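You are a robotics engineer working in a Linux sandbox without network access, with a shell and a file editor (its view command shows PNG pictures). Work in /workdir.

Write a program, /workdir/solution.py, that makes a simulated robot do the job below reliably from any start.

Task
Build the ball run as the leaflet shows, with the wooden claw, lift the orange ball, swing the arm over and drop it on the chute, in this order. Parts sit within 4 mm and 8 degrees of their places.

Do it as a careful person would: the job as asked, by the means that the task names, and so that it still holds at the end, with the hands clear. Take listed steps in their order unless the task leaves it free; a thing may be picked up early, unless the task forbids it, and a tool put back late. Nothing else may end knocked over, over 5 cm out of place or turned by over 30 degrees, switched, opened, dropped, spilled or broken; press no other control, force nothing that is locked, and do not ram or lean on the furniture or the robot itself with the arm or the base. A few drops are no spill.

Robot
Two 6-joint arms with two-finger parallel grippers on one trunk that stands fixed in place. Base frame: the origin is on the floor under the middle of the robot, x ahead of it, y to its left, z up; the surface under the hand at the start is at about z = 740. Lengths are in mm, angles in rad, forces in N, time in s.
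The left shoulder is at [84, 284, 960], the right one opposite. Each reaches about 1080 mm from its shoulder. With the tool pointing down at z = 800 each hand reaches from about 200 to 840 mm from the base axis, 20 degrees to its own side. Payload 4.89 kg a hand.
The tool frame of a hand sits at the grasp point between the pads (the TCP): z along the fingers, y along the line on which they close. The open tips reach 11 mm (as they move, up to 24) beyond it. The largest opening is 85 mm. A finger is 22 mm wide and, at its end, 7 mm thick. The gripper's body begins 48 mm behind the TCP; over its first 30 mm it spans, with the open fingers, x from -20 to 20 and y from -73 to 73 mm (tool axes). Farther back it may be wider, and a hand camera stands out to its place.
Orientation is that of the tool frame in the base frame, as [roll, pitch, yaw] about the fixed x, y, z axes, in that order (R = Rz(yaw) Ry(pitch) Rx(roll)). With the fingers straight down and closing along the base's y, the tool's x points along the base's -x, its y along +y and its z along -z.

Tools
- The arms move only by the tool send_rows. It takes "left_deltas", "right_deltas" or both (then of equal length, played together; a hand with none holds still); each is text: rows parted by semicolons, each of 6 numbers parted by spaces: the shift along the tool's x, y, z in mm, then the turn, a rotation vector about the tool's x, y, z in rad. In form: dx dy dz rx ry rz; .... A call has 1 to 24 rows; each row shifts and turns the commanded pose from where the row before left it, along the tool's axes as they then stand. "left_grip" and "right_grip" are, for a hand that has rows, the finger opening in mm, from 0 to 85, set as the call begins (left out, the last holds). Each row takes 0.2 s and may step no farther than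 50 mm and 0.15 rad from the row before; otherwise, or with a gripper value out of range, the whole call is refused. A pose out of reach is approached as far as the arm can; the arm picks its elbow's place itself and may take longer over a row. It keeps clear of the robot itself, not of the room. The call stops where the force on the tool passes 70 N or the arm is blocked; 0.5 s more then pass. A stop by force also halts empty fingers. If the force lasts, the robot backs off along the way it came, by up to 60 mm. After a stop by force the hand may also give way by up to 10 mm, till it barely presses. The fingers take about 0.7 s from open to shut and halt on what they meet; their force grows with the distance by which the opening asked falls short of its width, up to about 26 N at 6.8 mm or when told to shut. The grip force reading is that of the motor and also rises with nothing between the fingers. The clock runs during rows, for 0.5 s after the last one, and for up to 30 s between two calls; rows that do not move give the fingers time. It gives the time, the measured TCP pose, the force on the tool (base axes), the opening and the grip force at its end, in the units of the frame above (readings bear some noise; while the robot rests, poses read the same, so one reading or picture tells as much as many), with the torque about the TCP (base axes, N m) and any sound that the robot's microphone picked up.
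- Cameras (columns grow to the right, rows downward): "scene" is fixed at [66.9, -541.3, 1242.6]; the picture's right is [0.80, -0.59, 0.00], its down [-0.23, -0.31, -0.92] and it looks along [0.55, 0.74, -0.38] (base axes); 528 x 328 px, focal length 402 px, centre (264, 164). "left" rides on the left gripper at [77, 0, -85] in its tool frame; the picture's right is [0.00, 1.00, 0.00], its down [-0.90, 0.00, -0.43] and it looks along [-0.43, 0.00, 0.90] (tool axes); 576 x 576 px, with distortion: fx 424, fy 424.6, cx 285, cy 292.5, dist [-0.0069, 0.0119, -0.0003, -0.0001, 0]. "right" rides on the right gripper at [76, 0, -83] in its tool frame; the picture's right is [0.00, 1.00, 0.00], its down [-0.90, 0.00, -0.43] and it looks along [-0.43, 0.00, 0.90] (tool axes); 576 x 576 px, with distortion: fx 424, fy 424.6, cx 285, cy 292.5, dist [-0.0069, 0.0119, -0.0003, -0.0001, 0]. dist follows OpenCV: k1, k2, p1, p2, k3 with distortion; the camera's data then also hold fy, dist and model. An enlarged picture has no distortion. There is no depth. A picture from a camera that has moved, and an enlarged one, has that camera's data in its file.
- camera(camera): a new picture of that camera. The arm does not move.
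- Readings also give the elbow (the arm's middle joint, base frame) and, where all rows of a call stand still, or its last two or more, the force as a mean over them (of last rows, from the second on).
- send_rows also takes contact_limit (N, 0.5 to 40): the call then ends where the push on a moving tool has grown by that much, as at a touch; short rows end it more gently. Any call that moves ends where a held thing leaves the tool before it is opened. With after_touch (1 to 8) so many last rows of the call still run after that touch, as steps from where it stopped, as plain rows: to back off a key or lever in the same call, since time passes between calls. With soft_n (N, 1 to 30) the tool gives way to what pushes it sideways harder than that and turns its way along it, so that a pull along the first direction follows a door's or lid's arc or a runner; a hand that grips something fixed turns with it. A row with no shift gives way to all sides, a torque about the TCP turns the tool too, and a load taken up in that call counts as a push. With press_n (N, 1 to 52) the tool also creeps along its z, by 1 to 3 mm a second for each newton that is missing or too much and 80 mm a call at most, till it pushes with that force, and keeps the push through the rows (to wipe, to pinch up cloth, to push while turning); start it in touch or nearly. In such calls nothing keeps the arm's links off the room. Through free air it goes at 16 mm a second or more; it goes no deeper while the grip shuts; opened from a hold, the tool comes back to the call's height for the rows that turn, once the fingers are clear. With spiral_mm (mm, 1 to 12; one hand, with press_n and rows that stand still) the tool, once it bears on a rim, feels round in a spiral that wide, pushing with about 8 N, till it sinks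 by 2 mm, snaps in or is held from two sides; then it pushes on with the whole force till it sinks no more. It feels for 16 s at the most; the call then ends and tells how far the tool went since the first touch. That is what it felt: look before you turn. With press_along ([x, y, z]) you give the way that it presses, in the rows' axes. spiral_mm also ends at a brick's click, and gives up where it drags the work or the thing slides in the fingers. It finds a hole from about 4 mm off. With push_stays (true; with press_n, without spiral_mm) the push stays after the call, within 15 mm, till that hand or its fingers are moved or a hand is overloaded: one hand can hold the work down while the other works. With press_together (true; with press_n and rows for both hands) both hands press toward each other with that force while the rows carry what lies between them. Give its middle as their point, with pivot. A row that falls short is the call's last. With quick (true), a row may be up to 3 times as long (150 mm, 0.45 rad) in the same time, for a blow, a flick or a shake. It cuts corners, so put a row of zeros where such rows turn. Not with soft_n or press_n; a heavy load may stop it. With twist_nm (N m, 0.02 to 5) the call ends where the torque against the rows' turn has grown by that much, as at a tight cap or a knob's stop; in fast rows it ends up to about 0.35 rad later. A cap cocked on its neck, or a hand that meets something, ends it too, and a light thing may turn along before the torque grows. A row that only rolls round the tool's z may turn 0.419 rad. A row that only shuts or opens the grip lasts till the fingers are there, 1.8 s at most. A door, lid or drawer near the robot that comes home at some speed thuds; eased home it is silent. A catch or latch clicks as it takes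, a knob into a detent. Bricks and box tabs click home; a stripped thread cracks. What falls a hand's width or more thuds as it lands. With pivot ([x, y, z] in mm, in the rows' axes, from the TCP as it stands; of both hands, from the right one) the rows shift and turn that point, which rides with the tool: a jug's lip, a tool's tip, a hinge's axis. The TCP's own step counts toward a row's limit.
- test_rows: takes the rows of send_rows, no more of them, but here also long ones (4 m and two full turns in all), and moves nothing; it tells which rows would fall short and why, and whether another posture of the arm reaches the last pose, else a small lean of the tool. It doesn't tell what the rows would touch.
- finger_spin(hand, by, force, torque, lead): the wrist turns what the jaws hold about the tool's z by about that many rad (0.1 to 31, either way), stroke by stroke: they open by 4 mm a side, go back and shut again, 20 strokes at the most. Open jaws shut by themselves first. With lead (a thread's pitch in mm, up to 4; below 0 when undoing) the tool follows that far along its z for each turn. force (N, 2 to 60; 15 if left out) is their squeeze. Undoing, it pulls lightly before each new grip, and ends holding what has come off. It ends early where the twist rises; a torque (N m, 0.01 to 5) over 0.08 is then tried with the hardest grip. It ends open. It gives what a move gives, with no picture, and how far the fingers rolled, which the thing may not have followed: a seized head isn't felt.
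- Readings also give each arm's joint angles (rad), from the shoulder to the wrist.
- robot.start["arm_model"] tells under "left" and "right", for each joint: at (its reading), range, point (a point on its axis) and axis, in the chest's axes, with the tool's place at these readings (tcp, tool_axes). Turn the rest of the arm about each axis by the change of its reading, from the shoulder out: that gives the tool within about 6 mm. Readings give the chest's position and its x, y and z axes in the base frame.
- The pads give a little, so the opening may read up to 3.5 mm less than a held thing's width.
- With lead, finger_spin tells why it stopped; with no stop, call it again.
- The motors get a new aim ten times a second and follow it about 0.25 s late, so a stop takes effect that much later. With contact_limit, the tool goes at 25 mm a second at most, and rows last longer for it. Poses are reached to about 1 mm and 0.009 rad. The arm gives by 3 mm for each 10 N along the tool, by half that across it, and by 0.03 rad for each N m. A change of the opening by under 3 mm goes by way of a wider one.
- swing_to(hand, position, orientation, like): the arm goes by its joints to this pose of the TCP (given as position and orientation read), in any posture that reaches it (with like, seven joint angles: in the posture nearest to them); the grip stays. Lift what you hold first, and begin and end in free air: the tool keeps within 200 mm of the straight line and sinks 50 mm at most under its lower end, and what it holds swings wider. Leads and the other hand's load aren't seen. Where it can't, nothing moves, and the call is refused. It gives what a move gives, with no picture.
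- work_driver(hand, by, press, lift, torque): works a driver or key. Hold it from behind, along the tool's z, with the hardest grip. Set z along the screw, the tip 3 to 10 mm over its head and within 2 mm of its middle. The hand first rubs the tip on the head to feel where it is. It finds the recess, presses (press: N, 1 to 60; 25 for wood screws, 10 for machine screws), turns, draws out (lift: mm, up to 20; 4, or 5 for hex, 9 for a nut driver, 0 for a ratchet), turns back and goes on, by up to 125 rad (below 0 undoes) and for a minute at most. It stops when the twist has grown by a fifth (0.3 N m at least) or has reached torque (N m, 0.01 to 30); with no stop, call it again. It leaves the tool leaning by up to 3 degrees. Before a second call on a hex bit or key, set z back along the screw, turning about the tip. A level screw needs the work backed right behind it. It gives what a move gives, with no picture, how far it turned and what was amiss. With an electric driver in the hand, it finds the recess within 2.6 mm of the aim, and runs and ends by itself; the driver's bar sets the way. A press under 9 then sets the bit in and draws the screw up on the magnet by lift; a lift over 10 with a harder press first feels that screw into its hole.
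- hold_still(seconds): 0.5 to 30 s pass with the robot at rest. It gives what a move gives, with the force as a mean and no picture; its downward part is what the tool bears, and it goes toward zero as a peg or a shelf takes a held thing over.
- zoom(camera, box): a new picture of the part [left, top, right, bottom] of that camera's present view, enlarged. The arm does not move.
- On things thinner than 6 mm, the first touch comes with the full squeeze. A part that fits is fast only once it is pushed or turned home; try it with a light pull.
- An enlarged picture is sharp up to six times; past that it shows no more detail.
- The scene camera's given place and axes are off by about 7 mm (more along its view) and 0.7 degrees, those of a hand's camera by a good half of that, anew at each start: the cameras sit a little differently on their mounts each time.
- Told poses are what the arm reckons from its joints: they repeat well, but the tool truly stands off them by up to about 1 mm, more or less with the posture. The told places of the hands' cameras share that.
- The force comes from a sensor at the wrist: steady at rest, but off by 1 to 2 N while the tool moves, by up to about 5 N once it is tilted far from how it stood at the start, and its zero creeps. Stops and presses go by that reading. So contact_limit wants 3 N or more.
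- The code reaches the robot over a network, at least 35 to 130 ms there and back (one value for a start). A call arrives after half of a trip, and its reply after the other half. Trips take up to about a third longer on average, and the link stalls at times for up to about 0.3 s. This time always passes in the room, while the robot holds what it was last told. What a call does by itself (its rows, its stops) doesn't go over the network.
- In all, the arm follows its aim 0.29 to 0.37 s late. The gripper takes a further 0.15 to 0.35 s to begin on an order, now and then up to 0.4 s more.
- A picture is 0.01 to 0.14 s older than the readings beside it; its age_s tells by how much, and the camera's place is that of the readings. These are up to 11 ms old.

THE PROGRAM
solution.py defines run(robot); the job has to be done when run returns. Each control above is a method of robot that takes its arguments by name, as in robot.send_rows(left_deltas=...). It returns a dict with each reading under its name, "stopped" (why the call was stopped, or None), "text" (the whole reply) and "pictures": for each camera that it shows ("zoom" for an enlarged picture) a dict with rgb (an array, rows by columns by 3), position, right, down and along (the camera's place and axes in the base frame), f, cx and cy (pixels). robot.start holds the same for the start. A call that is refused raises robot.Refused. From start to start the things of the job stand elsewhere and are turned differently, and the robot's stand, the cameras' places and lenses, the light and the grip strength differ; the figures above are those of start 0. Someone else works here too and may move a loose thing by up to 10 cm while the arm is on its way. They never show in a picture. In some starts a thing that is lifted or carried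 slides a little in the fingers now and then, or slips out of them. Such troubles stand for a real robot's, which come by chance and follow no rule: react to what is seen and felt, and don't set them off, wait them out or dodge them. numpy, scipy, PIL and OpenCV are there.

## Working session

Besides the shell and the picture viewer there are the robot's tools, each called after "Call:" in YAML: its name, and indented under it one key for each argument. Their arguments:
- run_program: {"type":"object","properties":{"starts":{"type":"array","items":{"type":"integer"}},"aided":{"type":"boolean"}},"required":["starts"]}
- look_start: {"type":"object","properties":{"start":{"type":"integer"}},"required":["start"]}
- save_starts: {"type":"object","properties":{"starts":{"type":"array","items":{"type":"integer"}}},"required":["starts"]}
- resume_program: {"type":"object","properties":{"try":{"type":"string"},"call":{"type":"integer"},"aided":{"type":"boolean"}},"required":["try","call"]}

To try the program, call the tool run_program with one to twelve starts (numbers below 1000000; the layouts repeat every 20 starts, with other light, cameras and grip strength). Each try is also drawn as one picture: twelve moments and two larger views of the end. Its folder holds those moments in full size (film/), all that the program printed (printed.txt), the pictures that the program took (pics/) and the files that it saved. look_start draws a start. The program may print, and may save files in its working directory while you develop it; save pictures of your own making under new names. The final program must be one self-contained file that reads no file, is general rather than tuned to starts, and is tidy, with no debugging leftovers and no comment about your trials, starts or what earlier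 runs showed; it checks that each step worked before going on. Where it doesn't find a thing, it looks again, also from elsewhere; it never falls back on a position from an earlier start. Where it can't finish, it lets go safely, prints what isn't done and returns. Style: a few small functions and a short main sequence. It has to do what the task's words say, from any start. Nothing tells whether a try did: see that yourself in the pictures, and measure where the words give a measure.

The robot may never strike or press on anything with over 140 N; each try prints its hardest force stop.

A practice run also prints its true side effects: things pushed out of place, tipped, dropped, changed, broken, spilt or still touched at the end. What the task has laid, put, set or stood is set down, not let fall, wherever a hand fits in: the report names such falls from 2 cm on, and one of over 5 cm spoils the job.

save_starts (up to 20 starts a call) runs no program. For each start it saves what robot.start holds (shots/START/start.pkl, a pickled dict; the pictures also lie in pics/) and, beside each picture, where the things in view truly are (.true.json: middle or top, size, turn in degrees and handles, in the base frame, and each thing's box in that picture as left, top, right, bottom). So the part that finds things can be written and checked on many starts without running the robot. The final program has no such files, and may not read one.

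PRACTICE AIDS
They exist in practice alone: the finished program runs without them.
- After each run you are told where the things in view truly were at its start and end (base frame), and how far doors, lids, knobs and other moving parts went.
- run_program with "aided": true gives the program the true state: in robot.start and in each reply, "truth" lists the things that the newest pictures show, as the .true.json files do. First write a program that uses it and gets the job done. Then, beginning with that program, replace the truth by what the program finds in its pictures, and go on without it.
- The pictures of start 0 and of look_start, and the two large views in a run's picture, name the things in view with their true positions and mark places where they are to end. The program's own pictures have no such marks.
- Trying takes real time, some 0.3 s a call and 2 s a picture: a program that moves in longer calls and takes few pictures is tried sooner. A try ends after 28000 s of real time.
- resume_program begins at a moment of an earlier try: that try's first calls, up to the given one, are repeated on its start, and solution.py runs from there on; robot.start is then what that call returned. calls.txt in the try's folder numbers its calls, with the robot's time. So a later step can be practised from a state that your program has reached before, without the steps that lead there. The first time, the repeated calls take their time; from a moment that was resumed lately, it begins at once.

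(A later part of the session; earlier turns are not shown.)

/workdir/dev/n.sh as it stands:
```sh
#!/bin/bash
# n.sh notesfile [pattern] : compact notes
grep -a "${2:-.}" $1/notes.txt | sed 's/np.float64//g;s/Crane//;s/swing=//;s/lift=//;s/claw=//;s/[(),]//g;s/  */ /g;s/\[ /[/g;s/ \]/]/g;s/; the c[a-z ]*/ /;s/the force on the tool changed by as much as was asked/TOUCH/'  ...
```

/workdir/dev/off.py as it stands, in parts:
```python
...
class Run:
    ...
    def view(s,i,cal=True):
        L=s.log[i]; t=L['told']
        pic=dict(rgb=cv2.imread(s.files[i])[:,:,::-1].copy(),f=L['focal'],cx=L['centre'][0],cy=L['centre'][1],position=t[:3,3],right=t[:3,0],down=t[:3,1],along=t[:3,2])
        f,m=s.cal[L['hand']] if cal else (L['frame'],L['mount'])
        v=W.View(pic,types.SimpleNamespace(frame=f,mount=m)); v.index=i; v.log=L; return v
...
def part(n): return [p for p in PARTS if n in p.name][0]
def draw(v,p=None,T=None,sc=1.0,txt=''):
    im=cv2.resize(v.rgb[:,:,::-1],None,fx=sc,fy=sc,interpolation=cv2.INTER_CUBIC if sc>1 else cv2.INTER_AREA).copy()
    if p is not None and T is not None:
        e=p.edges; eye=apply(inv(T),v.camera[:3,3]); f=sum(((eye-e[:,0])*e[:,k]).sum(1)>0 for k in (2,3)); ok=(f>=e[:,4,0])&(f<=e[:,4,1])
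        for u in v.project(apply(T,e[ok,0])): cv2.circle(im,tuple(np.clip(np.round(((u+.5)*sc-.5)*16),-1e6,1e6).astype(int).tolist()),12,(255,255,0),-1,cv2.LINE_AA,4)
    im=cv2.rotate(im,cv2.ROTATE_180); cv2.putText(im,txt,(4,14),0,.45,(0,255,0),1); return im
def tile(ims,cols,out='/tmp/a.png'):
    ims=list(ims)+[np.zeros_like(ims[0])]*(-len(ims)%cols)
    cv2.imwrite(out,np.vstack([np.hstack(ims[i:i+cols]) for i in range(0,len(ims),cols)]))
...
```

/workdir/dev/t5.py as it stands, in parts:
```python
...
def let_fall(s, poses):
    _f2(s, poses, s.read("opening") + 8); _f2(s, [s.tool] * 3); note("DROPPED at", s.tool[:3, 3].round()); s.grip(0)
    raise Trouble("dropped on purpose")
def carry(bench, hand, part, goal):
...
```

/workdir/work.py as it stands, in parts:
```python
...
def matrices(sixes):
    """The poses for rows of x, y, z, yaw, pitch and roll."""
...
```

Call:
run_program:
  starts: [60,71,73,79,62,65,68,70]
  aided: true

```text
start 60: the program ran to its end; ended at 1242 s after 605 calls; force stops 0; side effects: none; picture: runs/017_start60/film.png
truly, at the start (base frame, mm): tall trestle middle [580.0, -155.0, 802.0], turned 0.0 degrees; middle trestle middle [580.0, -210.0, 797.0], turned 0.0 degrees; short trestle middle [580.0, -100.0, 793.0], turned 0.0 degrees; long card chute middle [545.0, 4.0, 772.0], turned -162.0 degrees; cloth tape roll middle [546.0, 426.0, 778.0], turned 159.0 degrees; green backstop middle [580.0, -265.0, 803.0], turned 0.0 degrees; wooden claw middle [598.0, 249.0, 910.0], turned to 0.0 degrees (shut 0.0, open 22.0); orange ball middle [565.0, 280.0, 804.0], turned 90.0 degrees; arm boom middle [695.0, 280.0, 905.0], turned to 34.8 degrees (shut 0.0, open 35.0); claw finger middle [583.0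, 298.0, 910.0], turned to 0.0 degrees (shut 0.0, open 22.0); arm turret middle [735.0, 280.0, 796.0], turned to 0.0 degrees (shut 0.0, open 90.0); arm deck middle [660.0, 80.0, 765.0], turned -90.0 degrees; course plate middle [735.0, -10.0, 761.0], turned -90.0 degrees
truly, at the end (base frame, mm): tall trestle middle [734.0, 116.0, 803.0], turned 0.0 degrees; middle trestle middle [734.0, 46.0, 798.0], turned 180.0 degrees; short trestle middle [734.0, -24.0, 793.0], turned 0.0 degrees; long card chute middle [734.0, 38.0, 837.0], turned -90.0 degrees; cloth tape roll middle [736.0, -94.0, 787.0], turned 20.0 degrees; green backstop middle [734.0, -155.0, 804.0], turned -1.0 degrees; wooden claw middle [596.0, 249.0, 905.0], turned to 1.2 degrees (shut 0.0, open 22.0); orange ball middle [565.0, 280.0, 804.0], turned 90.0 degrees; claw finger middle [581.0, 299.0, 904.0], turned to 1.2 degrees (shut 0.0, open 22.0); arm boom middle [693.0, 280.0, 904.0], turned to 32.6 degrees (shut 0.0, open 35.0); arm turret middle [735.0, 280.0, 796.0], turned to 0.0 degrees (shut 0.0, open 90.0); purple t-shirt middle [918.0, -250.0, 1085.0], its own corners (two of the hem, then the upper outer ends) [[969.0, -261.0, 1052.0], [963.0, -224.0, 1051.0], [891.0, -191.0, 1051.0], [924.0, -362.0, 1057.0]], the middle of its top edge [869.0, -263.0, 1051.0], 17% lying open; arm deck middle [660.0, 80.0, 765.0], turned -90.0 degrees; orange t-shirt middle [912.0, 501.0, 1085.0], its own corners (two of the hem, then the upper outer ends) [[885.0, 543.0, 1051.0], [922.0, 504.0, 1051.0], [888.0, 392.0, 1051.0], [878.0, 470.0, 1051.0]], the middle of its top edge [897.0, 479.0, 1120.0], 16% lying open; course plate middle [734.0, -9.0, 761.0], turned -90.0 degrees; ball run leaflet middle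 [935.0, 80.0, 873.0], turned -90.0 degrees
truly, parts that move: wooden claw turns from 0 (shut) to 22 (open) degrees: 0 at the start, 0 to 1.2 on the way, 1.2 at the end; arm boom turns from 0 (shut) to 35 (open) degrees: 34.8 at the start, 32.6 to 34.8 on the way, 32.6 at the end; claw finger turns from 0 (shut) to 22 (open) degrees: 0 at the start, 0 to 1.2 on the way, 1.2 at the end; arm turret turns from 0 (shut) to 90 (open) degrees: 0 at the start, 0 to 0 on the way, 0 at the end

start 71: the program ran to its end; ended at 1482 s after 701 calls; force stops 0; side effects: none; picture: runs/017_start71/film.png
truly, at the start (base frame, mm): tall trestle middle [580.0, -255.0, 802.0], turned 0.0 degrees; middle trestle middle [580.0, -310.0, 797.0], turned 0.0 degrees; short trestle middle [580.0, -200.0, 793.0], turned 0.0 degrees; long card chute middle [479.0, 179.0, 759.0], turned -87.0 degrees; cloth tape roll middle [608.0, 312.0, 778.0], turned 8.0 degrees; green backstop middle [580.0, -365.0, 803.0], turned 0.0 degrees; wooden claw middle [598.0, 149.0, 910.0], turned to 0.0 degrees (shut 0.0, open 22.0); orange ball middle [565.0, 180.0, 804.0], turned 90.0 degrees; claw finger middle [583.0, 198.0, 910.0], turned to 0.0 degrees (shut 0.0, open 22.0); arm boom middle [695.0, 180.0, 905.0], turned to 34.8 degrees (shut 0.0, open 35.0); purple t-shirt middle [918.0, -350.0, 1085.0], its own corners (two of the hem, then the upper outer ends) [[969.0, -361.0, 1052.0], [963.0, -324.0, 1051.0], [891.0, -291.0, 1051.0], [924.0, -461.0, 1057.0]], the middle of its top edge [870.0, -363.0, 1051.0], 17% lying open; arm turret middle [735.0, 180.0, 796.0], turned to 0.0 degrees (shut 0.0, open 90.0); orange t-shirt middle [912.0, 401.0, 1085.0],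 its own corners (two of the hem, then the upper outer ends) [[885.0, 443.0, 1051.0], [922.0, 404.0, 1051.0], [888.0, 292.0, 1051.0], [878.0, 370.0, 1051.0]], the middle of its top edge [897.0, 379.0, 1120.0], 16% lying open; course plate middle [735.0, -110.0, 761.0], turned -90.0 degrees
truly, at the end (base frame, mm): tall trestle middle [735.0, 14.0, 803.0], turned 0.0 degrees; middle trestle middle [735.0, -56.0, 798.0], turned -180.0 degrees; short trestle middle [735.0, -126.0, 793.0], turned 180.0 degrees; long card chute middle [736.0, -62.0, 838.0], turned -90.0 degrees; cloth tape roll middle [735.0, -194.0, 787.0], turned 35.0 degrees; green backstop middle [735.0, -257.0, 804.0], turned -180.0 degrees; wooden claw middle [597.0, 149.0, 905.0], turned to 1.0 degrees (shut 0.0, open 22.0); orange ball middle [565.0, 180.0, 804.0], turned 90.0 degrees; claw finger middle [581.0, 199.0, 905.0], turned to 1.0 degrees (shut 0.0, open 22.0); arm boom middle [693.0, 180.0, 904.0], turned to 33.0 degrees (shut 0.0, open 35.0); arm turret middle [735.0, 180.0, 796.0], turned to 0.0 degrees (shut 0.0, open 90.0); purple t-shirt middle [918.0, -350.0, 1085.0], its own corners (two of the hem, then the upper outer ends) [[969.0, -361.0, 1052.0], [963.0, -324.0, 1051.0], [891.0, -291.0, 1051.0], [924.0, -461.0, 1057.0]], the middle of its top edge [870.0, -363.0, 1051.0], 17% lying open; arm deck middle [660.0, -20.0, 765.0], turned -90.0 degrees; orange t-shirt middle [912.0, 401.0, 1085.0], its own corners (two of the hem, then the upper outer ends) [[885.0, 443.0, 1051.0], [922.0, 404.0, 1051.0], [888.0, 292.0, 1051.0], [878.0, 370.0, 1051.0]], the middle of its top edge [897.0, 379.0, 1120.0], 16% lying open; course plate middle [734.0, -111.0, 761.0], turned -90.0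 degrees; ball run leaflet middle [935.0, -20.0, 873.0], turned -90.0 degrees
truly, parts that move: wooden claw turns from 0 (shut) to 22 (open) degrees: 0 at the start, 0 to 1 on the way, 1 at the end; claw finger turns from 0 (shut) to 22 (open) degrees: 0 at the start, 0 to 1 on the way, 1 at the end; arm boom turns from 0 (shut) to 35 (open) degrees: 34.8 at the start, 33 to 34.8 on the way, 33 at the end; arm turret turns from 0 (shut) to 90 (open) degrees: 0 at the start, 0 to 0 on the way, 0 at the end

start 73: the program ran to its end; ended at 3443 s after 1525 calls; force stops 0; side effects: none; picture: runs/017_start73/film.png
truly, at the start (base frame, mm): tall trestle middle [530.0, -305.0, 802.0], turned 0.0 degrees; middle trestle middle [530.0, -360.0, 797.0], turned 0.0 degrees; short trestle middle [530.0, -250.0, 793.0], turned 0.0 degrees; long card chute middle [436.0, 152.0, 762.0], turned -87.0 degrees; cloth tape roll middle [565.0, 341.0, 776.0], turned -147.0 degrees; green backstop middle [530.0, -415.0, 803.0], turned 0.0 degrees; wooden claw middle [548.0, 99.0, 910.0], turned to 0.0 degrees (shut 0.0, open 22.0); orange ball middle [515.0, 130.0, 804.0], turned 90.0 degrees; purple t-shirt middle [868.0, -400.0, 1085.0], its own corners (two of the hem, then the upper outer ends) [[919.0, -411.0, 1052.0], [913.0, -374.0, 1051.0], [841.0, -341.0, 1051.0], [874.0, -512.0, 1057.0]], the middle of its top edge [819.0, -413.0, 1051.0], 17% lying open; claw finger middle [533.0, 148.0, 910.0], turned to 0.0 degrees (shut 0.0, open 22.0); arm boom middle [645.0, 130.0, 905.0], turned to 34.8 degrees (shut 0.0, open 35.0); arm turret middle [685.0, 130.0, 796.0], turned to 0.0 degrees (shut 0.0, open 90.0); course plate middle [685.0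, -160.0, 761.0], turned -90.0 degrees
truly, at the end (base frame, mm): tall trestle middle [362.0, -105.0, 743.0], turned -53.0 degrees; middle trestle middle [684.0, -104.0, 798.0], turned 0.0 degrees; short trestle middle [684.0, -174.0, 793.0], turned 0.0 degrees; long card chute middle [684.0, -111.0, 838.0], turned -90.0 degrees; cloth tape roll middle [686.0, -246.0, 787.0], turned 87.0 degrees; green backstop middle [686.0, -305.0, 804.0], turned 0.0 degrees; wooden claw middle [543.0, 98.0, 891.0], turned to 3.9 degrees (shut 0.0, open 22.0); orange ball middle [515.0, 130.0, 804.0], turned 90.0 degrees; course plate middle [685.0, -159.0, 761.0], turned -90.0 degrees; ball run leaflet middle [884.0, -47.0, 873.0], turned -90.0 degrees; arm deck middle [610.0, -70.0, 765.0], turned -90.0 degrees; arm boom middle [638.0, 130.0, 900.0], turned to 27.4 degrees (shut 0.0, open 35.0); claw finger middle [527.0, 150.0, 890.0], turned to 3.9 degrees (shut 0.0, open 22.0); arm turret middle [685.0, 130.0, 796.0], turned to 0.0 degrees (shut 0.0, open 90.0); purple t-shirt middle [868.0, -400.0, 1085.0], its own corners (two of the hem, then the upper outer ends) [[919.0, -411.0, 1052.0], [913.0, -374.0, 1051.0], [841.0, -341.0, 1051.0], [874.0, -512.0, 1057.0]], the middle of its top edge [819.0, -413.0, 1051.0], 17% lying open
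truly, parts that move: wooden claw turns from 0 (shut) to 22 (open) degrees: 0 at the start, 0 to 3.9 on the way, 3.9 at the end; claw finger turns from 0 (shut) to 22 (open) degrees: 0 at the start, 0 to 3.9 on the way, 3.9 at the end; arm boom turns from 0 (shut) to 35 (open) degrees: 34.8 at the start, 27.4 to 34.8 on the way, 27.4 at the end; arm turret turns from 0 (shut) to 90 (open) degrees: 0 at the start, 0 to 0 on the way, 0 at the end

start 79: the program ran to its end; ended at 2657 s after 1134 calls; force stops 0; side effects: none; picture: runs/017_start79/film.png
truly, at the start (base frame, mm): tall trestle middle [630.0, -355.0, 802.0], turned 0.0 degrees; middle trestle middle [630.0, -410.0, 797.0], turned 0.0 degrees; short trestle middle [630.0, -300.0, 793.0], turned 0.0 degrees; long card chute middle [617.0, -93.0, 772.0], turned 112.0 degrees; cloth tape roll middle [678.0, 194.0, 778.0], turned -135.0 degrees; green backstop middle [630.0, -465.0, 803.0], turned 0.0 degrees; wooden claw middle [648.0, 49.0, 910.0], turned to 0.0 degrees (shut 0.0, open 22.0); orange ball middle [615.0, 80.0, 804.0], turned 90.0 degrees; claw finger middle [633.0, 98.0, 910.0], turned to 0.0 degrees (shut 0.0, open 22.0); arm boom middle [745.0, 80.0, 905.0], turned to 34.8 degrees (shut 0.0, open 35.0); arm turret middle [785.0, 80.0, 796.0], turned to 0.0 degrees (shut 0.0, open 90.0); arm deck middle [710.0, -120.0, 765.0], turned -90.0 degrees
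truly, at the end (base frame, mm): tall trestle middle [784.0, -84.0, 803.0], turned 180.0 degrees; middle trestle middle [784.0, -154.0, 798.0], turned 180.0 degrees; short trestle middle [784.0, -224.0, 793.0], turned 180.0 degrees; long card chute middle [642.0, -14.0, 767.0], turned 145.0 degrees; cloth tape roll middle [784.0, -295.0, 787.0], turned 127.0 degrees; green backstop middle [784.0, -355.0, 804.0], turned 0.0 degrees; wooden claw middle [646.0, 49.0, 903.0], turned to 1.5 degrees (shut 0.0, open 22.0); orange ball middle [615.0, 80.0, 804.0], turned 90.0 degrees; claw finger middle [630.0, 99.0, 902.0], turned to 1.5 degrees (shut 0.0, open 22.0); arm boom middle [742.0, 80.0, 903.0], turned to 32.1 degrees (shut 0.0, open 35.0); orange t-shirt middle [962.0, 301.0, 1085.0], its own corners (two of the hem, then the upper outer ends) [[935.0, 343.0, 1051.0], [972.0, 304.0, 1051.0], [938.0, 192.0, 1051.0], [928.0, 270.0, 1051.0]], the middle of its top edge [947.0, 279.0, 1120.0], 16% lying open; arm turret middle [785.0, 80.0, 796.0], turned to 0.0 degrees (shut 0.0, open 90.0); arm deck middle [710.0, -120.0, 765.0], turned -90.0 degrees
truly, parts that move: wooden claw turns from 0 (shut) to 22 (open) degrees: 0 at the start, 0 to 1.5 on the way, 1.5 at the end; claw finger turns from 0 (shut) to 22 (open) degrees: 0 at the start, 0 to 1.5 on the way, 1.5 at the end; arm boom turns from 0 (shut) to 35 (open) degrees: 34.8 at the start, 32.1 to 34.8 on the way, 32.1 at the end; arm turret turns from 0 (shut) to 90 (open) degrees: 0 at the start, 0 to 0 on the way, 0 at the end

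start 62: the program ran to its end; ended at 2860 s after 1247 calls; force stops 0; side effects: none; picture: runs/017_start62/film.png
truly, at the start (base frame, mm): tall trestle middle [680.0, -255.0, 802.0], turned 0.0 degrees; middle trestle middle [680.0, -310.0, 797.0], turned 0.0 degrees; short trestle middle [680.0, -200.0, 793.0], turned 0.0 degrees; long card chute middle [698.0, -79.0, 773.0], turned 110.0 degrees; cloth tape roll middle [736.0, 326.0, 778.0], turned -144.0 degrees; green backstop middle [680.0, -365.0, 803.0], turned 0.0 degrees; wooden claw middle [698.0, 150.0, 910.0], turned to 0.0 degrees (shut 0.0, open 22.0); orange ball middle [665.0, 180.0, 804.0], turned 90.0 degrees; claw finger middle [683.0, 198.0, 910.0], turned to 0.0 degrees (shut 0.0, open 22.0); arm boom middle [795.0, 180.0, 905.0], turned to 34.8 degrees (shut 0.0, open 35.0); arm turret middle [835.0, 180.0, 796.0], turned to 0.0 degrees (shut 0.0, open 90.0); course plate middle [835.0, -110.0, 761.0], turned -90.0 degrees
truly, at the end (base frame, mm): tall trestle middle [709.0, -226.0, 774.0], turned 95.0 degrees; middle trestle middle [836.0, -56.0, 798.0], turned -180.0 degrees; short trestle middle [523.0, -139.0, 779.0], turned 86.0 degrees; long card chute middle [760.0, -56.0, 786.0], turned 134.0 degrees; cloth tape roll middle [835.0, -194.0, 787.0], turned 121.0 degrees; green backstop middle [835.0, -256.0, 804.0], turned -180.0 degrees; wooden claw middle [696.0, 149.0, 904.0], turned to 1.3 degrees (shut 0.0, open 22.0); orange ball middle [665.0, 180.0, 804.0], turned 90.0 degrees; arm deck middle [760.0, -20.0, 765.0], turned -90.0 degrees; claw finger middle [681.0, 199.0, 904.0], turned to 1.3 degrees (shut 0.0, open 22.0); arm boom middle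 [793.0, 180.0, 904.0], turned to 32.5 degrees (shut 0.0, open 35.0); arm turret middle [835.0, 180.0, 796.0], turned to 0.0 degrees (shut 0.0, open 90.0); course plate middle [835.0, -111.0, 761.0], turned -90.0 degrees; ball run leaflet middle [1035.0, -20.0, 873.0], turned -90.0 degrees
truly, parts that move: wooden claw turns from 0 (shut) to 22 (open) degrees: 0 at the start, 0 to 1.3 on the way, 1.3 at the end; claw finger turns from 0 (shut) to 22 (open) degrees: 0 at the start, 0 to 1.3 on the way, 1.3 at the end; arm boom turns from 0 (shut) to 35 (open) degrees: 34.8 at the start, 32.5 to 34.8 on the way, 32.5 at the end; arm turret turns from 0 (shut) to 90 (open) degrees: 0 at the start, 0 to 0 on the way, 0 at the end

start 65: the program ran to its end; ended at 1432 s after 637 calls; force stops 0; side effects: none; picture: runs/017_start65/film.png
truly, at the start (base frame, mm): tall trestle middle [580.0, -255.0, 802.0], turned 0.0 degrees; middle trestle middle [580.0, -310.0, 797.0], turned 0.0 degrees; short trestle middle [580.0, -200.0, 793.0], turned 0.0 degrees; long card chute middle [537.0, -73.0, 771.0], turned -3.0 degrees; cloth tape roll middle [545.0, 390.0, 776.0], turned -172.0 degrees; green backstop middle [580.0, -365.0, 803.0], turned 0.0 degrees; wooden claw middle [598.0, 149.0, 910.0], turned to 0.0 degrees (shut 0.0, open 22.0); orange ball middle [565.0, 180.0, 804.0], turned 90.0 degrees; claw finger middle [583.0, 198.0, 910.0], turned to 0.0 degrees (shut 0.0, open 22.0); arm boom middle [695.0, 180.0, 905.0], turned to 34.8 degrees (shut 0.0, open 35.0); arm turret middle [735.0, 180.0, 796.0], turned to 0.0 degrees (shut 0.0, open 90.0); purple t-shirt middle [918.0, -350.0, 1085.0], its own corners (two of the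 hem, then the upper outer ends) [[969.0, -361.0, 1052.0], [963.0, -324.0, 1051.0], [891.0, -291.0, 1051.0], [924.0, -462.0, 1057.0]], the middle of its top edge [869.0, -363.0, 1051.0], 17% lying open; course plate middle [735.0, -110.0, 761.0], turned -90.0 degrees; arm deck middle [660.0, -20.0, 765.0], turned -90.0 degrees
truly, at the end (base frame, mm): tall trestle middle [734.0, 14.0, 803.0], turned 0.0 degrees; middle trestle middle [734.0, -56.0, 798.0], turned 0.0 degrees; short trestle middle [734.0, -126.0, 793.0], turned 0.0 degrees; long card chute middle [735.0, -63.0, 838.0], turned -90.0 degrees; cloth tape roll middle [735.0, -197.0, 787.0], turned 99.0 degrees; green backstop middle [734.0, -257.0, 804.0], turned 180.0 degrees; wooden claw middle [595.0, 149.0, 900.0], turned to 2.2 degrees (shut 0.0, open 22.0); orange ball middle [565.0, 180.0, 804.0], turned 90.0 degrees; claw finger middle [579.0, 199.0, 899.0], turned to 2.2 degrees (shut 0.0, open 22.0); arm boom middle [691.0, 180.0, 902.0], turned to 30.7 degrees (shut 0.0, open 35.0); arm turret middle [735.0, 180.0, 796.0], turned to 0.0 degrees (shut 0.0, open 90.0); purple t-shirt middle [918.0, -350.0, 1085.0], its own corners (two of the hem, then the upper outer ends) [[969.0, -361.0, 1052.0], [963.0, -324.0, 1051.0], [891.0, -291.0, 1051.0], [924.0, -462.0, 1057.0]], the middle of its top edge [869.0, -363.0, 1051.0], 17% lying open; arm deck middle [660.0, -20.0, 765.0], turned -90.0 degrees; orange t-shirt middle [912.0, 401.0, 1085.0], its own corners (two of the hem, then the upper outer ends) [[885.0, 443.0, 1051.0], [922.0, 404.0, 1051.0], [888.0, 292.0, 1051.0], [878.0, 370.0, 1051.0]], the middle of its top edge [897.0, 379.0, 1120.0], 16% lying open; course plate middle [734.0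, -111.0, 761.0], turned -90.0 degrees; ball run leaflet middle [935.0, -20.0, 873.0], turned -90.0 degrees
truly, parts that move: wooden claw turns from 0 (shut) to 22 (open) degrees: 0 at the start, 0 to 2.2 on the way, 2.2 at the end; claw finger turns from 0 (shut) to 22 (open) degrees: 0 at the start, 0 to 2.2 on the way, 2.2 at the end; arm boom turns from 0 (shut) to 35 (open) degrees: 34.8 at the start, 30.7 to 34.8 on the way, 30.7 at the end; arm turret turns from 0 (shut) to 90 (open) degrees: 0 at the start, 0 to 0 on the way, 0 at the end

start 68: the program ran to its end; ended at 1323 s after 616 calls; force stops 0; side effects: none; picture: runs/017_start68/film.png
truly, at the start (base frame, mm): tall trestle middle [680.0, -155.0, 802.0], turned 0.0 degrees; middle trestle middle [680.0, -210.0, 797.0], turned 0.0 degrees; short trestle middle [680.0, -100.0, 793.0], turned 0.0 degrees; long card chute middle [626.0, 110.0, 769.0], turned -6.0 degrees; cloth tape roll middle [764.0, 437.0, 778.0], turned 46.0 degrees; green backstop middle [680.0, -265.0, 803.0], turned 0.0 degrees; wooden claw middle [698.0, 249.0, 910.0], turned to 0.0 degrees (shut 0.0, open 22.0); orange ball middle [665.0, 280.0, 804.0], turned 90.0 degrees; claw finger middle [683.0, 298.0, 910.0], turned to 0.0 degrees (shut 0.0, open 22.0); arm boom middle [795.0, 280.0, 905.0], turned to 34.8 degrees (shut 0.0, open 35.0); arm turret middle [835.0, 280.0, 796.0], turned to 0.0 degrees (shut 0.0, open 90.0)
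truly, at the end (base frame, mm): tall trestle middle [835.0, 114.0, 803.0], turned 180.0 degrees; middle trestle middle [835.0, 44.0, 798.0], turned 0.0 degrees; short trestle middle [835.0, -26.0, 793.0], turned 0.0 degrees; long card chute middle [836.0, 37.0, 838.0], turned -90.0 degrees; cloth tape roll middle [834.0, -94.0, 787.0], turned 59.0 degrees; green backstop middle [834.0, -157.0, 804.0], turned 0.0 degrees; wooden claw middle [697.0, 249.0, 905.0], turned to 1.0 degrees (shut 0.0, open 22.0); orange ball middle [665.0, 280.0, 804.0], turned 90.0 degrees; claw finger middle [681.0, 298.0, 905.0], turned to 1.0 degrees (shut 0.0, open 22.0); arm boom middle [793.0, 280.0, 904.0], turned to 32.9 degrees (shut 0.0, open 35.0); arm turret middle [835.0, 280.0, 796.0], turned to 0.0 degrees (shut 0.0, open 90.0); purple t-shirt middle [1018.0, -250.0, 1085.0], its own corners (two of the hem, then the upper outer ends) [[1069.0, -261.0, 1052.0], [1063.0, -224.0, 1051.0], [991.0, -191.0, 1051.0], [1024.0, -362.0, 1057.0]], the middle of its top edge [969.0, -263.0, 1051.0], 17% lying open; arm deck middle [760.0, 80.0, 765.0], turned -90.0 degrees; orange t-shirt middle [1012.0, 501.0, 1085.0], its own corners (two of the hem, then the upper outer ends) [[985.0, 543.0, 1051.0], [1022.0, 504.0, 1051.0], [988.0, 392.0, 1051.0], [978.0, 470.0, 1051.0]], the middle of its top edge [997.0, 479.0, 1120.0], 16% lying open; course plate middle [835.0, -11.0, 761.0], turned -90.0 degrees; ball run leaflet middle [1035.0, 80.0, 873.0], turned -90.0 degrees
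truly, parts that move: wooden claw turns from 0 (shut) to 22 (open) degrees: 0 at the start, 0 to 1 on the way, 1 at the end; claw finger turns from 0 (shut) to 22 (open) degrees: 0 at the start, 0 to 1 on the way, 1 at the end; arm boom turns from 0 (shut) to 35 (open) degrees: 34.8 at the start, 32.9 to 34.8 on the way, 32.9 at the end; arm turret turns from 0 (shut) to 90 (open) degrees: 0 at the start, 0 to 0 on the way, 0 at the end

start 70: the program ran to its end; ended at 1419 s after 681 calls; force stops 0; side effects: none; picture: runs/017_start70/film.png
truly, at the start (base frame, mm): tall trestle middle [580.0, -205.0, 802.0], turned 0.0 degrees; middle trestle middle [580.0, -260.0, 797.0], turned 0.0 degrees; short trestle middle [580.0, -150.0, 793.0], turned 0.0 degrees; long card chute middle [521.0, -60.0, 769.0], turned 23.0 degrees; cloth tape roll middle [540.0, 362.0, 778.0], turned 100.0 degrees; green backstop middle [580.0, -315.0, 803.0], turned 0.0 degrees; wooden claw middle [598.0, 199.0, 910.0], turned to 0.0 degrees (shut 0.0, open 22.0); orange ball middle [565.0, 230.0, 804.0], turned 90.0 degrees; claw finger middle [583.0, 248.0, 910.0], turned to 0.0 degrees (shut 0.0, open 22.0); arm boom middle [695.0, 230.0, 905.0], turned to 34.8 degrees (shut 0.0, open 35.0); arm turret middle [735.0, 230.0, 796.0], turned to 0.0 degrees (shut 0.0, open 90.0); arm deck middle [660.0, 30.0, 765.0], turned -90.0 degrees; purple t-shirt middle [918.0, -300.0, 1085.0], its own corners (two of the hem, then the upper outer ends) [[969.0, -311.0, 1052.0], [963.0, -274.0, 1051.0], [891.0, -241.0, 1051.0], [924.0, -412.0, 1057.0]], the middle of its top edge [869.0, -313.0, 1051.0], 17% lying open
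truly, at the end (base frame, mm): tall trestle middle [736.0, 64.0, 803.0], turned -180.0 degrees; middle trestle middle [736.0, -6.0, 798.0], turned -1.0 degrees; short trestle middle [735.0, -76.0, 793.0], turned 0.0 degrees; long card chute middle [735.0, -13.0, 838.0], turned -90.0 degrees; cloth tape roll middle [734.0, -145.0, 787.0], turned 45.0 degrees; green backstop middle [735.0, -207.0, 804.0], turned 0.0 degrees; wooden claw middle [597.0, 199.0, 905.0], turned to 1.0 degrees (shut 0.0, open 22.0); orange ball middle [565.0, 230.0, 804.0], turned 90.0 degrees; claw finger middle [581.0, 248.0, 905.0], turned to 1.0 degrees (shut 0.0, open 22.0); arm boom middle [693.0, 230.0, 904.0], turned to 33.0 degrees (shut 0.0, open 35.0); arm turret middle [735.0, 230.0, 796.0], turned to 0.0 degrees (shut 0.0, open 90.0); purple t-shirt middle [918.0, -300.0, 1085.0], its own corners (two of the hem, then the upper outer ends) [[969.0, -311.0, 1052.0], [963.0, -274.0, 1051.0], [891.0, -241.0, 1051.0], [924.0, -412.0, 1057.0]], the middle of its top edge [869.0, -313.0, 1051.0], 17% lying open; arm deck middle [660.0, 30.0, 765.0], turned -90.0 degrees; orange t-shirt middle [912.0, 451.0, 1085.0], its own corners (two of the hem, then the upper outer ends) [[885.0, 493.0, 1051.0], [922.0, 454.0, 1051.0], [888.0, 342.0, 1051.0], [878.0, 420.0, 1051.0]], the middle of its top edge [897.0, 429.0, 1120.0], 16% lying open; course plate middle [735.0, -61.0, 761.0], turned -90.0 degrees; ball run leaflet middle [938.0, 35.0, 873.0], turned -90.0 degrees
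truly, parts that move: wooden claw turns from 0 (shut) to 22 (open) degrees: 0 at the start, 0 to 1 on the way, 1 at the end; claw finger turns from 0 (shut) to 22 (open) degrees: 0 at the start, 0 to 1 on the way, 1 at the end; arm boom turns from 0 (shut) to 35 (open) degrees: 34.8 at the start, 33 to 34.8 on the way, 33 at the end; arm turret turns from 0 (shut) to 90 (open) degrees: 0 at the start, 0 to 0 on the way, 0 at the end
```

```bash
cd /workdir; for s in 60 71 73 79 62 65 68 70; do echo "== $s"; dev/n.sh runs/017_start$s 'TROUBLE\|FAILED\|SHORT' 125 | sed 's/TROUBLE //; s/dropped on purpose/DROP/; s/TRUE //' | grep -v DROP | head -22; done
```

```text
== 60
1052 SHORT 0.5477225575051872 0.0 [3.2 -434.3 133.5 -0.5 -22.1 0.3] [0.213 0.569 0.0 1.672 2.618 1.649 0.208] ['time: 1052.2'
1057 the right hand stopped in row 3 right hand: the held thing left the tool [6 -426 58] y0 t8
1091 the backstop slipped or met something on its way [6 -426 58] y0 t7
== 71
880 the tape roll has been moved [-76 115 24] y7 t0
== 73
1189 FAILED the tall trestle is not to be seen [-309 -131 34] y-90 t0
1496 the middle trestle slipped or met something on its way [-163 -193 14] y-41 t90
2494 the fingers missed the backstop [-310 -244 35] y-90 t0
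3443 FAILED the chute would not go into its place [-1 -241 84] y-90 t0
== 79
443 the tall trestle slipped or met something on its way [-312 -238 34] y-30 t0
510 the tall trestle slipped or met something on its way [-315 -235 34] y-30 t0
578 the tall trestle slipped or met something on its way [-306 -241 34] y-29 t0
644 the tall trestle slipped or met something on its way [-309 -239 34] y-29 t0
711 the tall trestle slipped or met something on its way [-311 -239 34] y-29 t0
786 the tall trestle slipped or met something on its way [-304 -243 34] y-29 t0
850 the tall trestle slipped or met something on its way [-296 -248 34] y-29 t0
923 the tall trestle slipped or met something on its way [-299 -246 34] y-29 t0
987 the tall trestle slipped or met something on its way [-301 -242 34] y-28 t0
1058 the tall trestle slipped or met something on its way [-303 -240 34] y-28 t0
1131 the tall trestle slipped or met something on its way [-305 -239 34] y-28 t0
1209 FAILED the tall trestle would not go into its place [-1 -166 49] y180 t0
2181 SHORT 83.0640775216736 12.377690068313472 [-29.4 276.7 115.4 -18.1 -3. -48.5] [-0.316 0.532 0.0 1.494 1.642 1.044 -0.822
2181 the left hand stopped in row 13 left hand: the arm was blocked [-143 -94 13] y145 t3
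2205 SHORT 64.42279411488697 10.486892456065743 [-59.5 272.7 120.3 -18. -2.9 -48.4] [-0.304 0.52 0.0 1.532 1.648 1.018 -0.817
2205 the left hand stopped in row 14 left hand: the arm was blocked forearm on something outside [-143 -94 13] y
2230 SHORT 64.50797586700232 10.549552085070458 [-32.3 268.7 124.9 -17.2 -1.9 -48.3] [-0.307 0.572 0.0 1.438 1.6 1.023 -0.81]
2230 the left hand stopped in row 14 left hand: the arm was blocked [-143 -94 13] y145 t3
2254 SHORT 61.45492844882475 13.096038067586084 [-114.6 276.3 115.4 -12. 4.2 -50.] [-0.346 0.438 0.0 1.651 1.635 1.052 -0.763
2254 the left hand stopped in row 16 left hand: the arm was blocked [-143 -94 13] y145 t3
2290 SHORT 29.475807045376765 9.779241119683268 [-67.3 267.2 127.3 -20.2 -5.6 -48.] [-0.293 0.644 0.0 1.349 1.484 1.035 -0.95
2290 the left hand stopped in row 20 left hand: the arm was blocked forearm on something outside [-143 -94 13] y
== 62
282 the tall trestle has been moved [-124 -410 32] y83 t65
332 the tall trestle has been moved [-124 -410 32] y83 t65
381 the tall trestle has been moved [-124 -410 32] y83 t65
427 the tall trestle has been moved [-124 -410 32] y83 t65
476 the tall trestle has been moved [-124 -410 32] y83 t65
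526 the tall trestle has been moved [-124 -410 32] y83 t65
576 the tall trestle has been moved [-124 -410 32] y83 t65
625 the tall trestle has been moved [-124 -410 32] y83 t65
674 the tall trestle has been moved [-124 -410 32] y83 t65
723 the tall trestle has been moved [-124 -410 32] y83 t65
772 the tall trestle has been moved [-124 -410 32] y83 t65
822 the tall trestle has been moved [-124 -410 32] y83 t65
872 the tall trestle has been moved [-124 -410 32] y83 t65
872 FAILED the tall trestle would not go into its place [-124 -410 32] y83 t65
1021 SHORT 10.06733702178166 0.9738281271063697 [-312.1 -238.3 61.4 -30.3 -22. 0.2] [0.576 0.496 0.0 1.97 2.656 1.927 1.068] 
1048 the right hand fell short [-224 -533 3] y77 t90
1948 FAILED the short trestle is not to be seen [-309 -239 25] y90 t0
1998 the tape roll slipped or met something on its way [-329 148 10] y-145 t0
2485 the fingers met something on their way to the chute [-76 -236 32] y134 t94
2514 the fingers met something on their way to the chute [-76 -236 32] y134 t94
2543 the fingers met something on their way to the chute [-76 -236 32] y134 t94
2573 the fingers met something on their way to the chute [-76 -236 32] y134 t94
== 65
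408 the middle trestle has been moved [-97 -434 3] y1 t90
514 SHORT 54.90492109920677 0.0457627756095837 [-357.8 -49. 89.8 121. 68.6 -0.1] [1.073 0.935 0.0 1.234 1.253 2.499 -0.552] [
514 the right hand fell short [-309 -127 29] y30 t0
== 68
== 70
```

```bash
cd /workdir; dev/n.sh runs/017_start73 'tall trestle\|plan' 150 | sed -n 3,16p; echo; dev/n.sh runs/017_start62 'inspect short' 150 | sed -n 4,9p; echo; dev/n.sh runs/017_start79 . 170 | awk '$1>=380 && $1<=512'; echo; dev/n.sh runs/017_start79 . 260 | awk '$1>=2140 && $1<=2206'
```

```text
274 inspect tall trestle 37 0.09 [-181.4 -415.9 87.7 -172.6 4.9 170.7] TRUE [-148 -440 21] y-2 t90 [0.08 0.09 0.09]
281 search tall trestle 39 [-155. -436. 20.] 0.24 [-149.1 -439.6 21.5 -2.7 -1.2 89.8]
294 inspect tall trestle 41 0.28 [-149.1 -439.5 21.8 -2.5 -0.7 89.8] TRUE [-148 -440 21] y-2 t90 [0.07 0.16 0.07]
294 plan 35.4 right 78 [-150. -447. 38. -92. -0. 1.] -> [-306. -247. 5. -60. 0. -0.]
379 inspect tall trestle 48 0.47 [-309.6 -241. -9.2 30.1 -0.2 90.2] TRUE [-309 -241 -11] y30 t90 [0.12 0.17 0.1]
379 plan 23.06 right 78 [-306. -248. 9. 120. -20. -0.] -> [-292. -130. 43. 0. 70. 0.]
455 inspect tall trestle 55 0.07 [-316.7 -131.7 36.1 -90.3 -0.4 -11.] TRUE [-309 -131 34] y-90 t0 [0.06 0.04 0.07]
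462 search tall trestle 57 [-310. -130. 20.] 0.15 [-209.3 -235. 23.3 175.9 15.4 116.2]
479 inspect tall trestle 59 0.14 [-209.8 -235.5 10.8 173.7 9.9 114.3] TRUE [-309 -131 34] y-90 t0 [0.1 0.11 0.1]
491 search tall trestle 61 [-310. -130. 20.] 0.17 [-250.3 -31.7 10.9 -178.1 11.3 72.8]
526 inspect tall trestle 63 0.14 [-251.6 -28.2 6. -175.3 22.6 80.8] TRUE [-309 -131 34] y-90 t0 [0.07 0.14 0.09]
537 inspect tall trestle 65 0.16 [-249. -36.8 0.9 -175. 23.7 81.7] TRUE [-309 -131 34] y-90 t0 [0.11 0.14 0.08]
554 inspect tall trestle 67 0.17 [-248.5 -35.1 3.2 -179.1 11.2 88.8] TRUE [-309 -131 34] y-90 t0 [0.11 0.17 0.11]
572 search tall trestle 69 [-310. -130. 20.] 0.18 [-269. -265.2 1.6 -177.3 17.7 107.2]

1430 inspect short trestle 168 0.14 [-201.4 -227.2 -0.6 177.1 14.4 81.1] TRUE [-309 -239 25] y90 t0 [0.08 0.14 0.1]
1476 inspect short trestle 172 0.13 [-221.4 -200.9 48.6 177.6 -5.5 -76.9] TRUE [-309 -239 25] y90 t0 [0.1 0.11 0.09]
1507 inspect short trestle 176 0.13 [-23.5 -377.1 0.9 177.3 -7.9 89.6] TRUE [-309 -239 25] y90 t0 [0.1 0.11 0.06]
1548 inspect short trestle 180 0.09 [-7.4 36.2 9.1 -63.6 3.4 121.7] TRUE [-309 -239 25] y90 t0 [0.07 0.05 0.09]
1590 inspect short trestle 184 0.11 [-22.6 -377.2 0.1 0.7 6.4 86.6] TRUE [-309 -239 25] y90 t0 [0.07 0.11 0.05]
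1636 inspect short trestle 188 0.15 [-133.1 -412.5 16.2 -91.2 -7.8 66.] TRUE [-309 -239 25] y90 t0 [0.09 0.11 0.07]

387 inspect tall trestle 48 0.55 [-310.5 -240.8 35.1 -29.8 -0. 0.] TRUE [-310 -240 34] y-30 t0 [0.16 0.22 0.08]
387 plan 7.0 right 20 [-313. -239. 69. -30. -22. 0.] -> [-3. -165. 83. 0. -22. 0.]
409 grip 0.99 6.1 [-0.8 0.5 0.2] TRUE [-310 -240 34] y-30 t0
425 . right [-109.2 -191.4 109.2] 6.1 TOUCH 
439 . right [-312.5 -239.4 68.1] 6.1 TOUCH 
443 TROUBLE the tall trestle slipped or met something on its way TRUE [-312 -238 34] y-30 t0
455 inspect tall trestle 52 0.52 [-312.1 -239.4 34.8 -29.8 0.2 0.1] TRUE [-312 -238 34] y-30 t0 [0.13 0.22 0.07]
455 plan 6.9 right 20 [-315. -238. 68. -30. -22. 0.] -> [-3. -165. 83. 0. -22. 0.]
476 grip 0.02 6.1 [-0.5 0.2 1.1] TRUE [-312 -239 34] y-30 t0
492 . right [-108.7 -191.3 110.1] 6.1 TOUCH 
506 . right [-315.2 -236.6 68.7] 6.1 TOUCH 
510 TROUBLE the tall trestle slipped or met something on its way TRUE [-315 -235 34] y-30 t0

2147 inspect backstop 195 0.46 [-0. -435.5 50. -179.9 0.1 0.4] TRUE [-1 -435 50] y0 t0 [0.14 0.34 0.15]
2147 FITTED backstop TRUE [-1 -435 50] y0 t0
2163 inspect chute 197 0.14 [-142.5 198.3 -5.6 0.1 -0.1 -80.] TRUE [-143 -94 13] y145 t3 [0.14]
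2171 inspect chute 199 0.4 [-131. 192.9 -18.4 -9. -10.9 -49.6] TRUE [-143 -94 13] y145 t3 [0.39]
2171 plan 25.87 left 20 [-55. 183. 29. -18. -3. -48.] -> [-296. -184. 17. 0. 12. 0.]
2181 SHORT 83.0640775216736 12.377690068313472 [-29.4 276.7 115.4 -18.1 -3. -48.5] [-0.316 0.532 0.0 1.494 1.642 1.044 -0.822] ['time: 2181.1' 'left_position: [692.8 357.9 922.7]']
2181 . left [-93.6 276.6 168.1] 20.1 the arm was blocked {'the left forearm leant on something up to 37 N': ''}
2181 TROUBLE the left hand stopped in row 13 left hand: the arm was blocked TRUE [-143 -94 13] y145 t3
2184 . left [-233.5 275.9 315.9] 85.1 {'the left forearm leant on something up to 6 N': ''}
2187 inspect chute 201 0.14 [-141. 198.2 -6.1 -179.9 -0.1 80.3] TRUE [-143 -94 13] y145 t3 [0.14]
2194 inspect chute 203 0.35 [-123.3 182.8 -6.2 171.2 10.8 49.5] TRUE [-143 -94 13] y145 t3 [0.35]
2194 plan 25.83 left 20 [-85. 179. 34. -18. -3. -48.] -> [-335. -184. 17. -0. 12. -0.]
2205 SHORT 64.42279411488697 10.486892456065743 [-59.5 272.7 120.3 -18. -2.9 -48.4] [-0.304 0.52 0.0 1.532 1.648 1.018 -0.817] ['time: 2204.9' 'left_position: [680.9 341.0 918.2]']
2205 . left [-105.5 259.6 163.6] 20.5 the arm was blocked forearm on something outside {'the left forearm leant on something up to 33 N': ''}
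2205 TROUBLE the left hand stopped in row 14 left hand: the arm was blocked forearm on something outside TRUE [-143 -94 13] y145 t3
```

```bash
cd /workdir; dev/n.sh runs/017_start62 . 170 | awk '$1>=235 && $1<=385';  echo; dev/n.sh runs/017_start62 . 170 | awk '$1>=2455 && $1<=2520'; echo;  dev/n.sh runs/017_start62 . 170 | awk '$1>=990 && $1<=1050'; echo; dev/n.sh runs/017_start65 . 170 | awk '$1>=470 && $1<=530'; ls runs/017_start65; grep -a -n "^.* 51[34]\.[0-9]" runs/017_start65/calls.txt | cut -c1-200 | head
```

```text
241 inspect tall trestle 33 0.21 [-123.6 -410.2 33.2 83.4 -26.1 -62.2] TRUE [-124 -410 32] y83 t65 [0.06 0.1 0.06]
251 inspect tall trestle 35 0.47 [-124.1 -410.5 33.9 83.3 -26.8 -61.8] TRUE [-124 -410 32] y83 t65 [0.12 0.23 0.11]
251 plan 17.7 right 20 [-155. -417. 47. 74. -22. -58.] -> [-313. -132. 68. 30. 10. -0.]
282 TROUBLE the tall trestle has been moved TRUE [-124 -410 32] y83 t65
290 inspect tall trestle 39 0.19 [-123.9 -410.1 33.5 83.4 -26.1 -62.1] TRUE [-124 -410 32] y83 t65 [0.05 0.09 0.05]
300 inspect tall trestle 41 0.47 [-123.4 -409.8 32.7 83.1 -27.2 -61.9] TRUE [-124 -410 32] y83 t65 [0.12 0.24 0.11]
300 plan 22.33 right 20 [-154. -416. 45. 74. -22. -58.] -> [-313. -240. 68. 0. 10. 0.]
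332 TROUBLE the tall trestle has been moved TRUE [-124 -410 32] y83 t65
339 inspect tall trestle 45 0.2 [-123.5 -410.3 33. 83.4 -26.2 -62.1] TRUE [-124 -410 32] y83 t65 [0.05 0.09 0.06]
349 inspect tall trestle 47 0.47 [-123.7 -409.9 32.8 82.9 -27.5 -61.7] TRUE [-124 -410 32] y83 t65 [0.1 0.23 0.12]
349 plan 21.01 right 20 [-154. -416. 46. 73. -22. -58.] -> [-313. -132. 68. 30. 10. 0.]
381 TROUBLE the tall trestle has been moved TRUE [-124 -410 32] y83 t65

2464 inspect chute 279 0.27 [-75.6 -236. 32.4 134.4 3.7 -93.8] TRUE [-76 -236 32] y134 t94 [0.25]
2464 plan 36.3 right 20 [-88. -215. 57. -48. -29. 4.] -> [-284. -137. 108. -30. 65. -0.]
2481 . right [-98.3 -207. 82.5] 20.1 TOUCH 
2485 TROUBLE the fingers met something on their way to the chute TRUE [-76 -236 32] y134 t94
2493 inspect chute 283 0.27 [-75.6 -235.9 32.5 134.5 3.6 -93.7] TRUE [-76 -236 32] y134 t94 [0.25]
2493 plan 38.82 right 20 [-88. -215. 57. -47. -28. 4.] -> [-284. -137. 108. -30. 65. -0.]
2510 . right [-98.7 -206.9 82.3] 20.1 TOUCH 
2514 TROUBLE the fingers met something on their way to the chute TRUE [-76 -236 32] y134 t94

1016 glance 123 0.03 [-309.6 -233.8 43.4 -61.2 68.6 -29.6] was [-309.9 -240.3 46.8 63.9 89.9 93.9] TRUE [-308 -241 24] y-31 t76
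1018 deck 125 0.16 [-1.1 0. 0. 0.2 0. 0.] [-0.65 0.03 0.08 0.03]
1021 SHORT 10.06733702178166 0.9738281271063697 [-312.1 -238.3 61.4 -30.3 -22. 0.2] [0.576 0.496 0.0 1.97 2.656 1.927 1.068] ['time: 1020.8' 'left_position: [491.8 141.1 
1043 . right [-209.7 -496.6 93.] 0.0 the held thing left the tool 
1045 . right [-209.5 -496.7 92.3] 0.0 TOUCH 
1048 TROUBLE the right hand fell short TRUE [-224 -533 3] y77 t90

502 glance 55 0.25 [-310.9 -131.8 54.8 28.8 0.1 -0.8] was [-310.8 -129.2 56.5 30. 0.1 0.2] TRUE [-310 -128 56] y29 t0
504 deck 57 0.14 [-1.7 -1. 0. -0.1 0. 0.] [-1.86 -1. -2.11 -1.]
510 . right [-319.4 -112.7 60.6] 68.1 TOUCH 
510 touch [-0.04 -0.61 -1.44] TRUE [-309 -127 29] y30 t1
514 SHORT 54.90492109920677 0.0457627756095837 [-357.8 -49. 89.8 121. 68.6 -0.1] [1.073 0.935 0.0 1.234 1.253 2.499 -0.552] ['time: 513.5' 'left_position: [389.3 404.8 11
514 TROUBLE the right hand fell short TRUE [-309 -127 29] y30 t0
525 inspect middle trestle 58 0.48 [-309.7 -128.3 29. 29.3 0.2 -0.3] TRUE [-309 -127 29] y30 t0 [0.2 0.17 0.17]
525 plan 6.99 right 20 [-312. -130. 58. 29. -8. -0.] -> [-3. -235. 73. 0. -8. 0.]
calls.txt
film
film.png
log.pkl
notes.txt
pics
printed.txt
solution.py
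224:224 513.5 s send_rows
```

```bash
cd /workdir; dev/n.sh runs/017_start79 'chute' 150 | head -8;  dev/n.sh runs/016_start79 'chute' 150 | head -8; cat > /tmp/v.py <<'E'
import sys; sys.path.insert(0,'/workdir/dev')
from off import *
R=Run('runs/017_start73'); ims=[draw(R.view(i),sc=.8,txt='73:%d'%i) for i in (55,56)]
R=Run('runs/017_start79'); ims+=[draw(R.view(i),sc=.8,txt='79:%d'%i) for i in (9,10)]
R=Run('runs/017_start62'); ims+=[draw(R.view(i),sc=.8,txt='62:%d'%i) for i in (37,38)]
ims+=[draw(R.view(i),part('chute'),matrices([-75.6,-236,32.4,134.4,3.7,-93.8]),sc=.8,txt='62:%d'%i) for i in (279,281,282)]
tile(ims,3)
E
python3 /tmp/v.py
```

```text
63 search chute 9 [-170 -220 20] 0.21 [-85.4 -272. 6. -87.8 3. 39.4]
77 inspect chute 11 0.18 [-81.4 -260. 3. 90. -0. -24.9] TRUE [-168 -173 18] y112 t5 [0.18]
86 inspect chute 13 0.19 [-78.5 -250.1 -2.5 -89.5 0.6 25.5] TRUE [-168 -173 18] y112 t5 [0.17]
99 inspect chute 15 0.2 [-78.3 -280.6 -2.7 -89.9 0.1 25.3] TRUE [-168 -173 18] y112 t5 [0.19]
114 search chute 17 [-170 110 20] 0.18 [-135.5 170.6 -6.6 -179.7 0.5 17.9]
126 inspect chute 19 0.14 [-141.1 181.3 -3.7 0.1 0.1 -50.8] TRUE [-168 -173 18] y112 t5 [0.14]
134 inspect chute 21 0.24 [-141. 178.8 9.1 3.2 -9.3 -19.9] TRUE [-168 -173 18] y112 t5 [0.24]
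145 inspect chute 23 0.39 [-128.2 196.5 -22.7 -9.7 -12. -49.7] TRUE [-168 -173 18] y112 t5 [0.39]
64 search chute 9 [-170 -220 20] 0.22 [-82.3 -266.6 -0. -93.8 -4.4 35.6]
76 inspect chute 11 0.18 [-78.7 -258.1 -0.8 90.7 -0.9 -24.8] TRUE [-168 -173 18] y112 t5 [0.18]
85 inspect chute 13 0.18 [-78.3 -246.2 -2. -89.9 -0.1 25.2] TRUE [-168 -173 18] y112 t5 [0.16]
98 inspect chute 15 0.17 [-76.3 -285.2 -4.6 90.9 -1.2 -25.2] TRUE [-168 -173 18] y112 t5 [0.17]
111 search chute 17 [-170 110 20] 0.17 [-79.9 174.7 -16.4 -179.7 0.1 2.1]
122 inspect chute 19 0.09 [-81.7 177.3 -21.4 -179.8 -0.2 -2.2] TRUE [-168 -173 18] y112 t5 [0.08]
130 inspect chute 21 0.24 [-109.1 171.3 -14.4 0.9 -2.6 -19.8] TRUE [-168 -173 18] y112 t5 [0.24]
141 inspect chute 23 0.23 [-89.3 172.5 -11. -3.8 11.1 -19.8] TRUE [-168 -173 18] y112 t5 [0.23]
```

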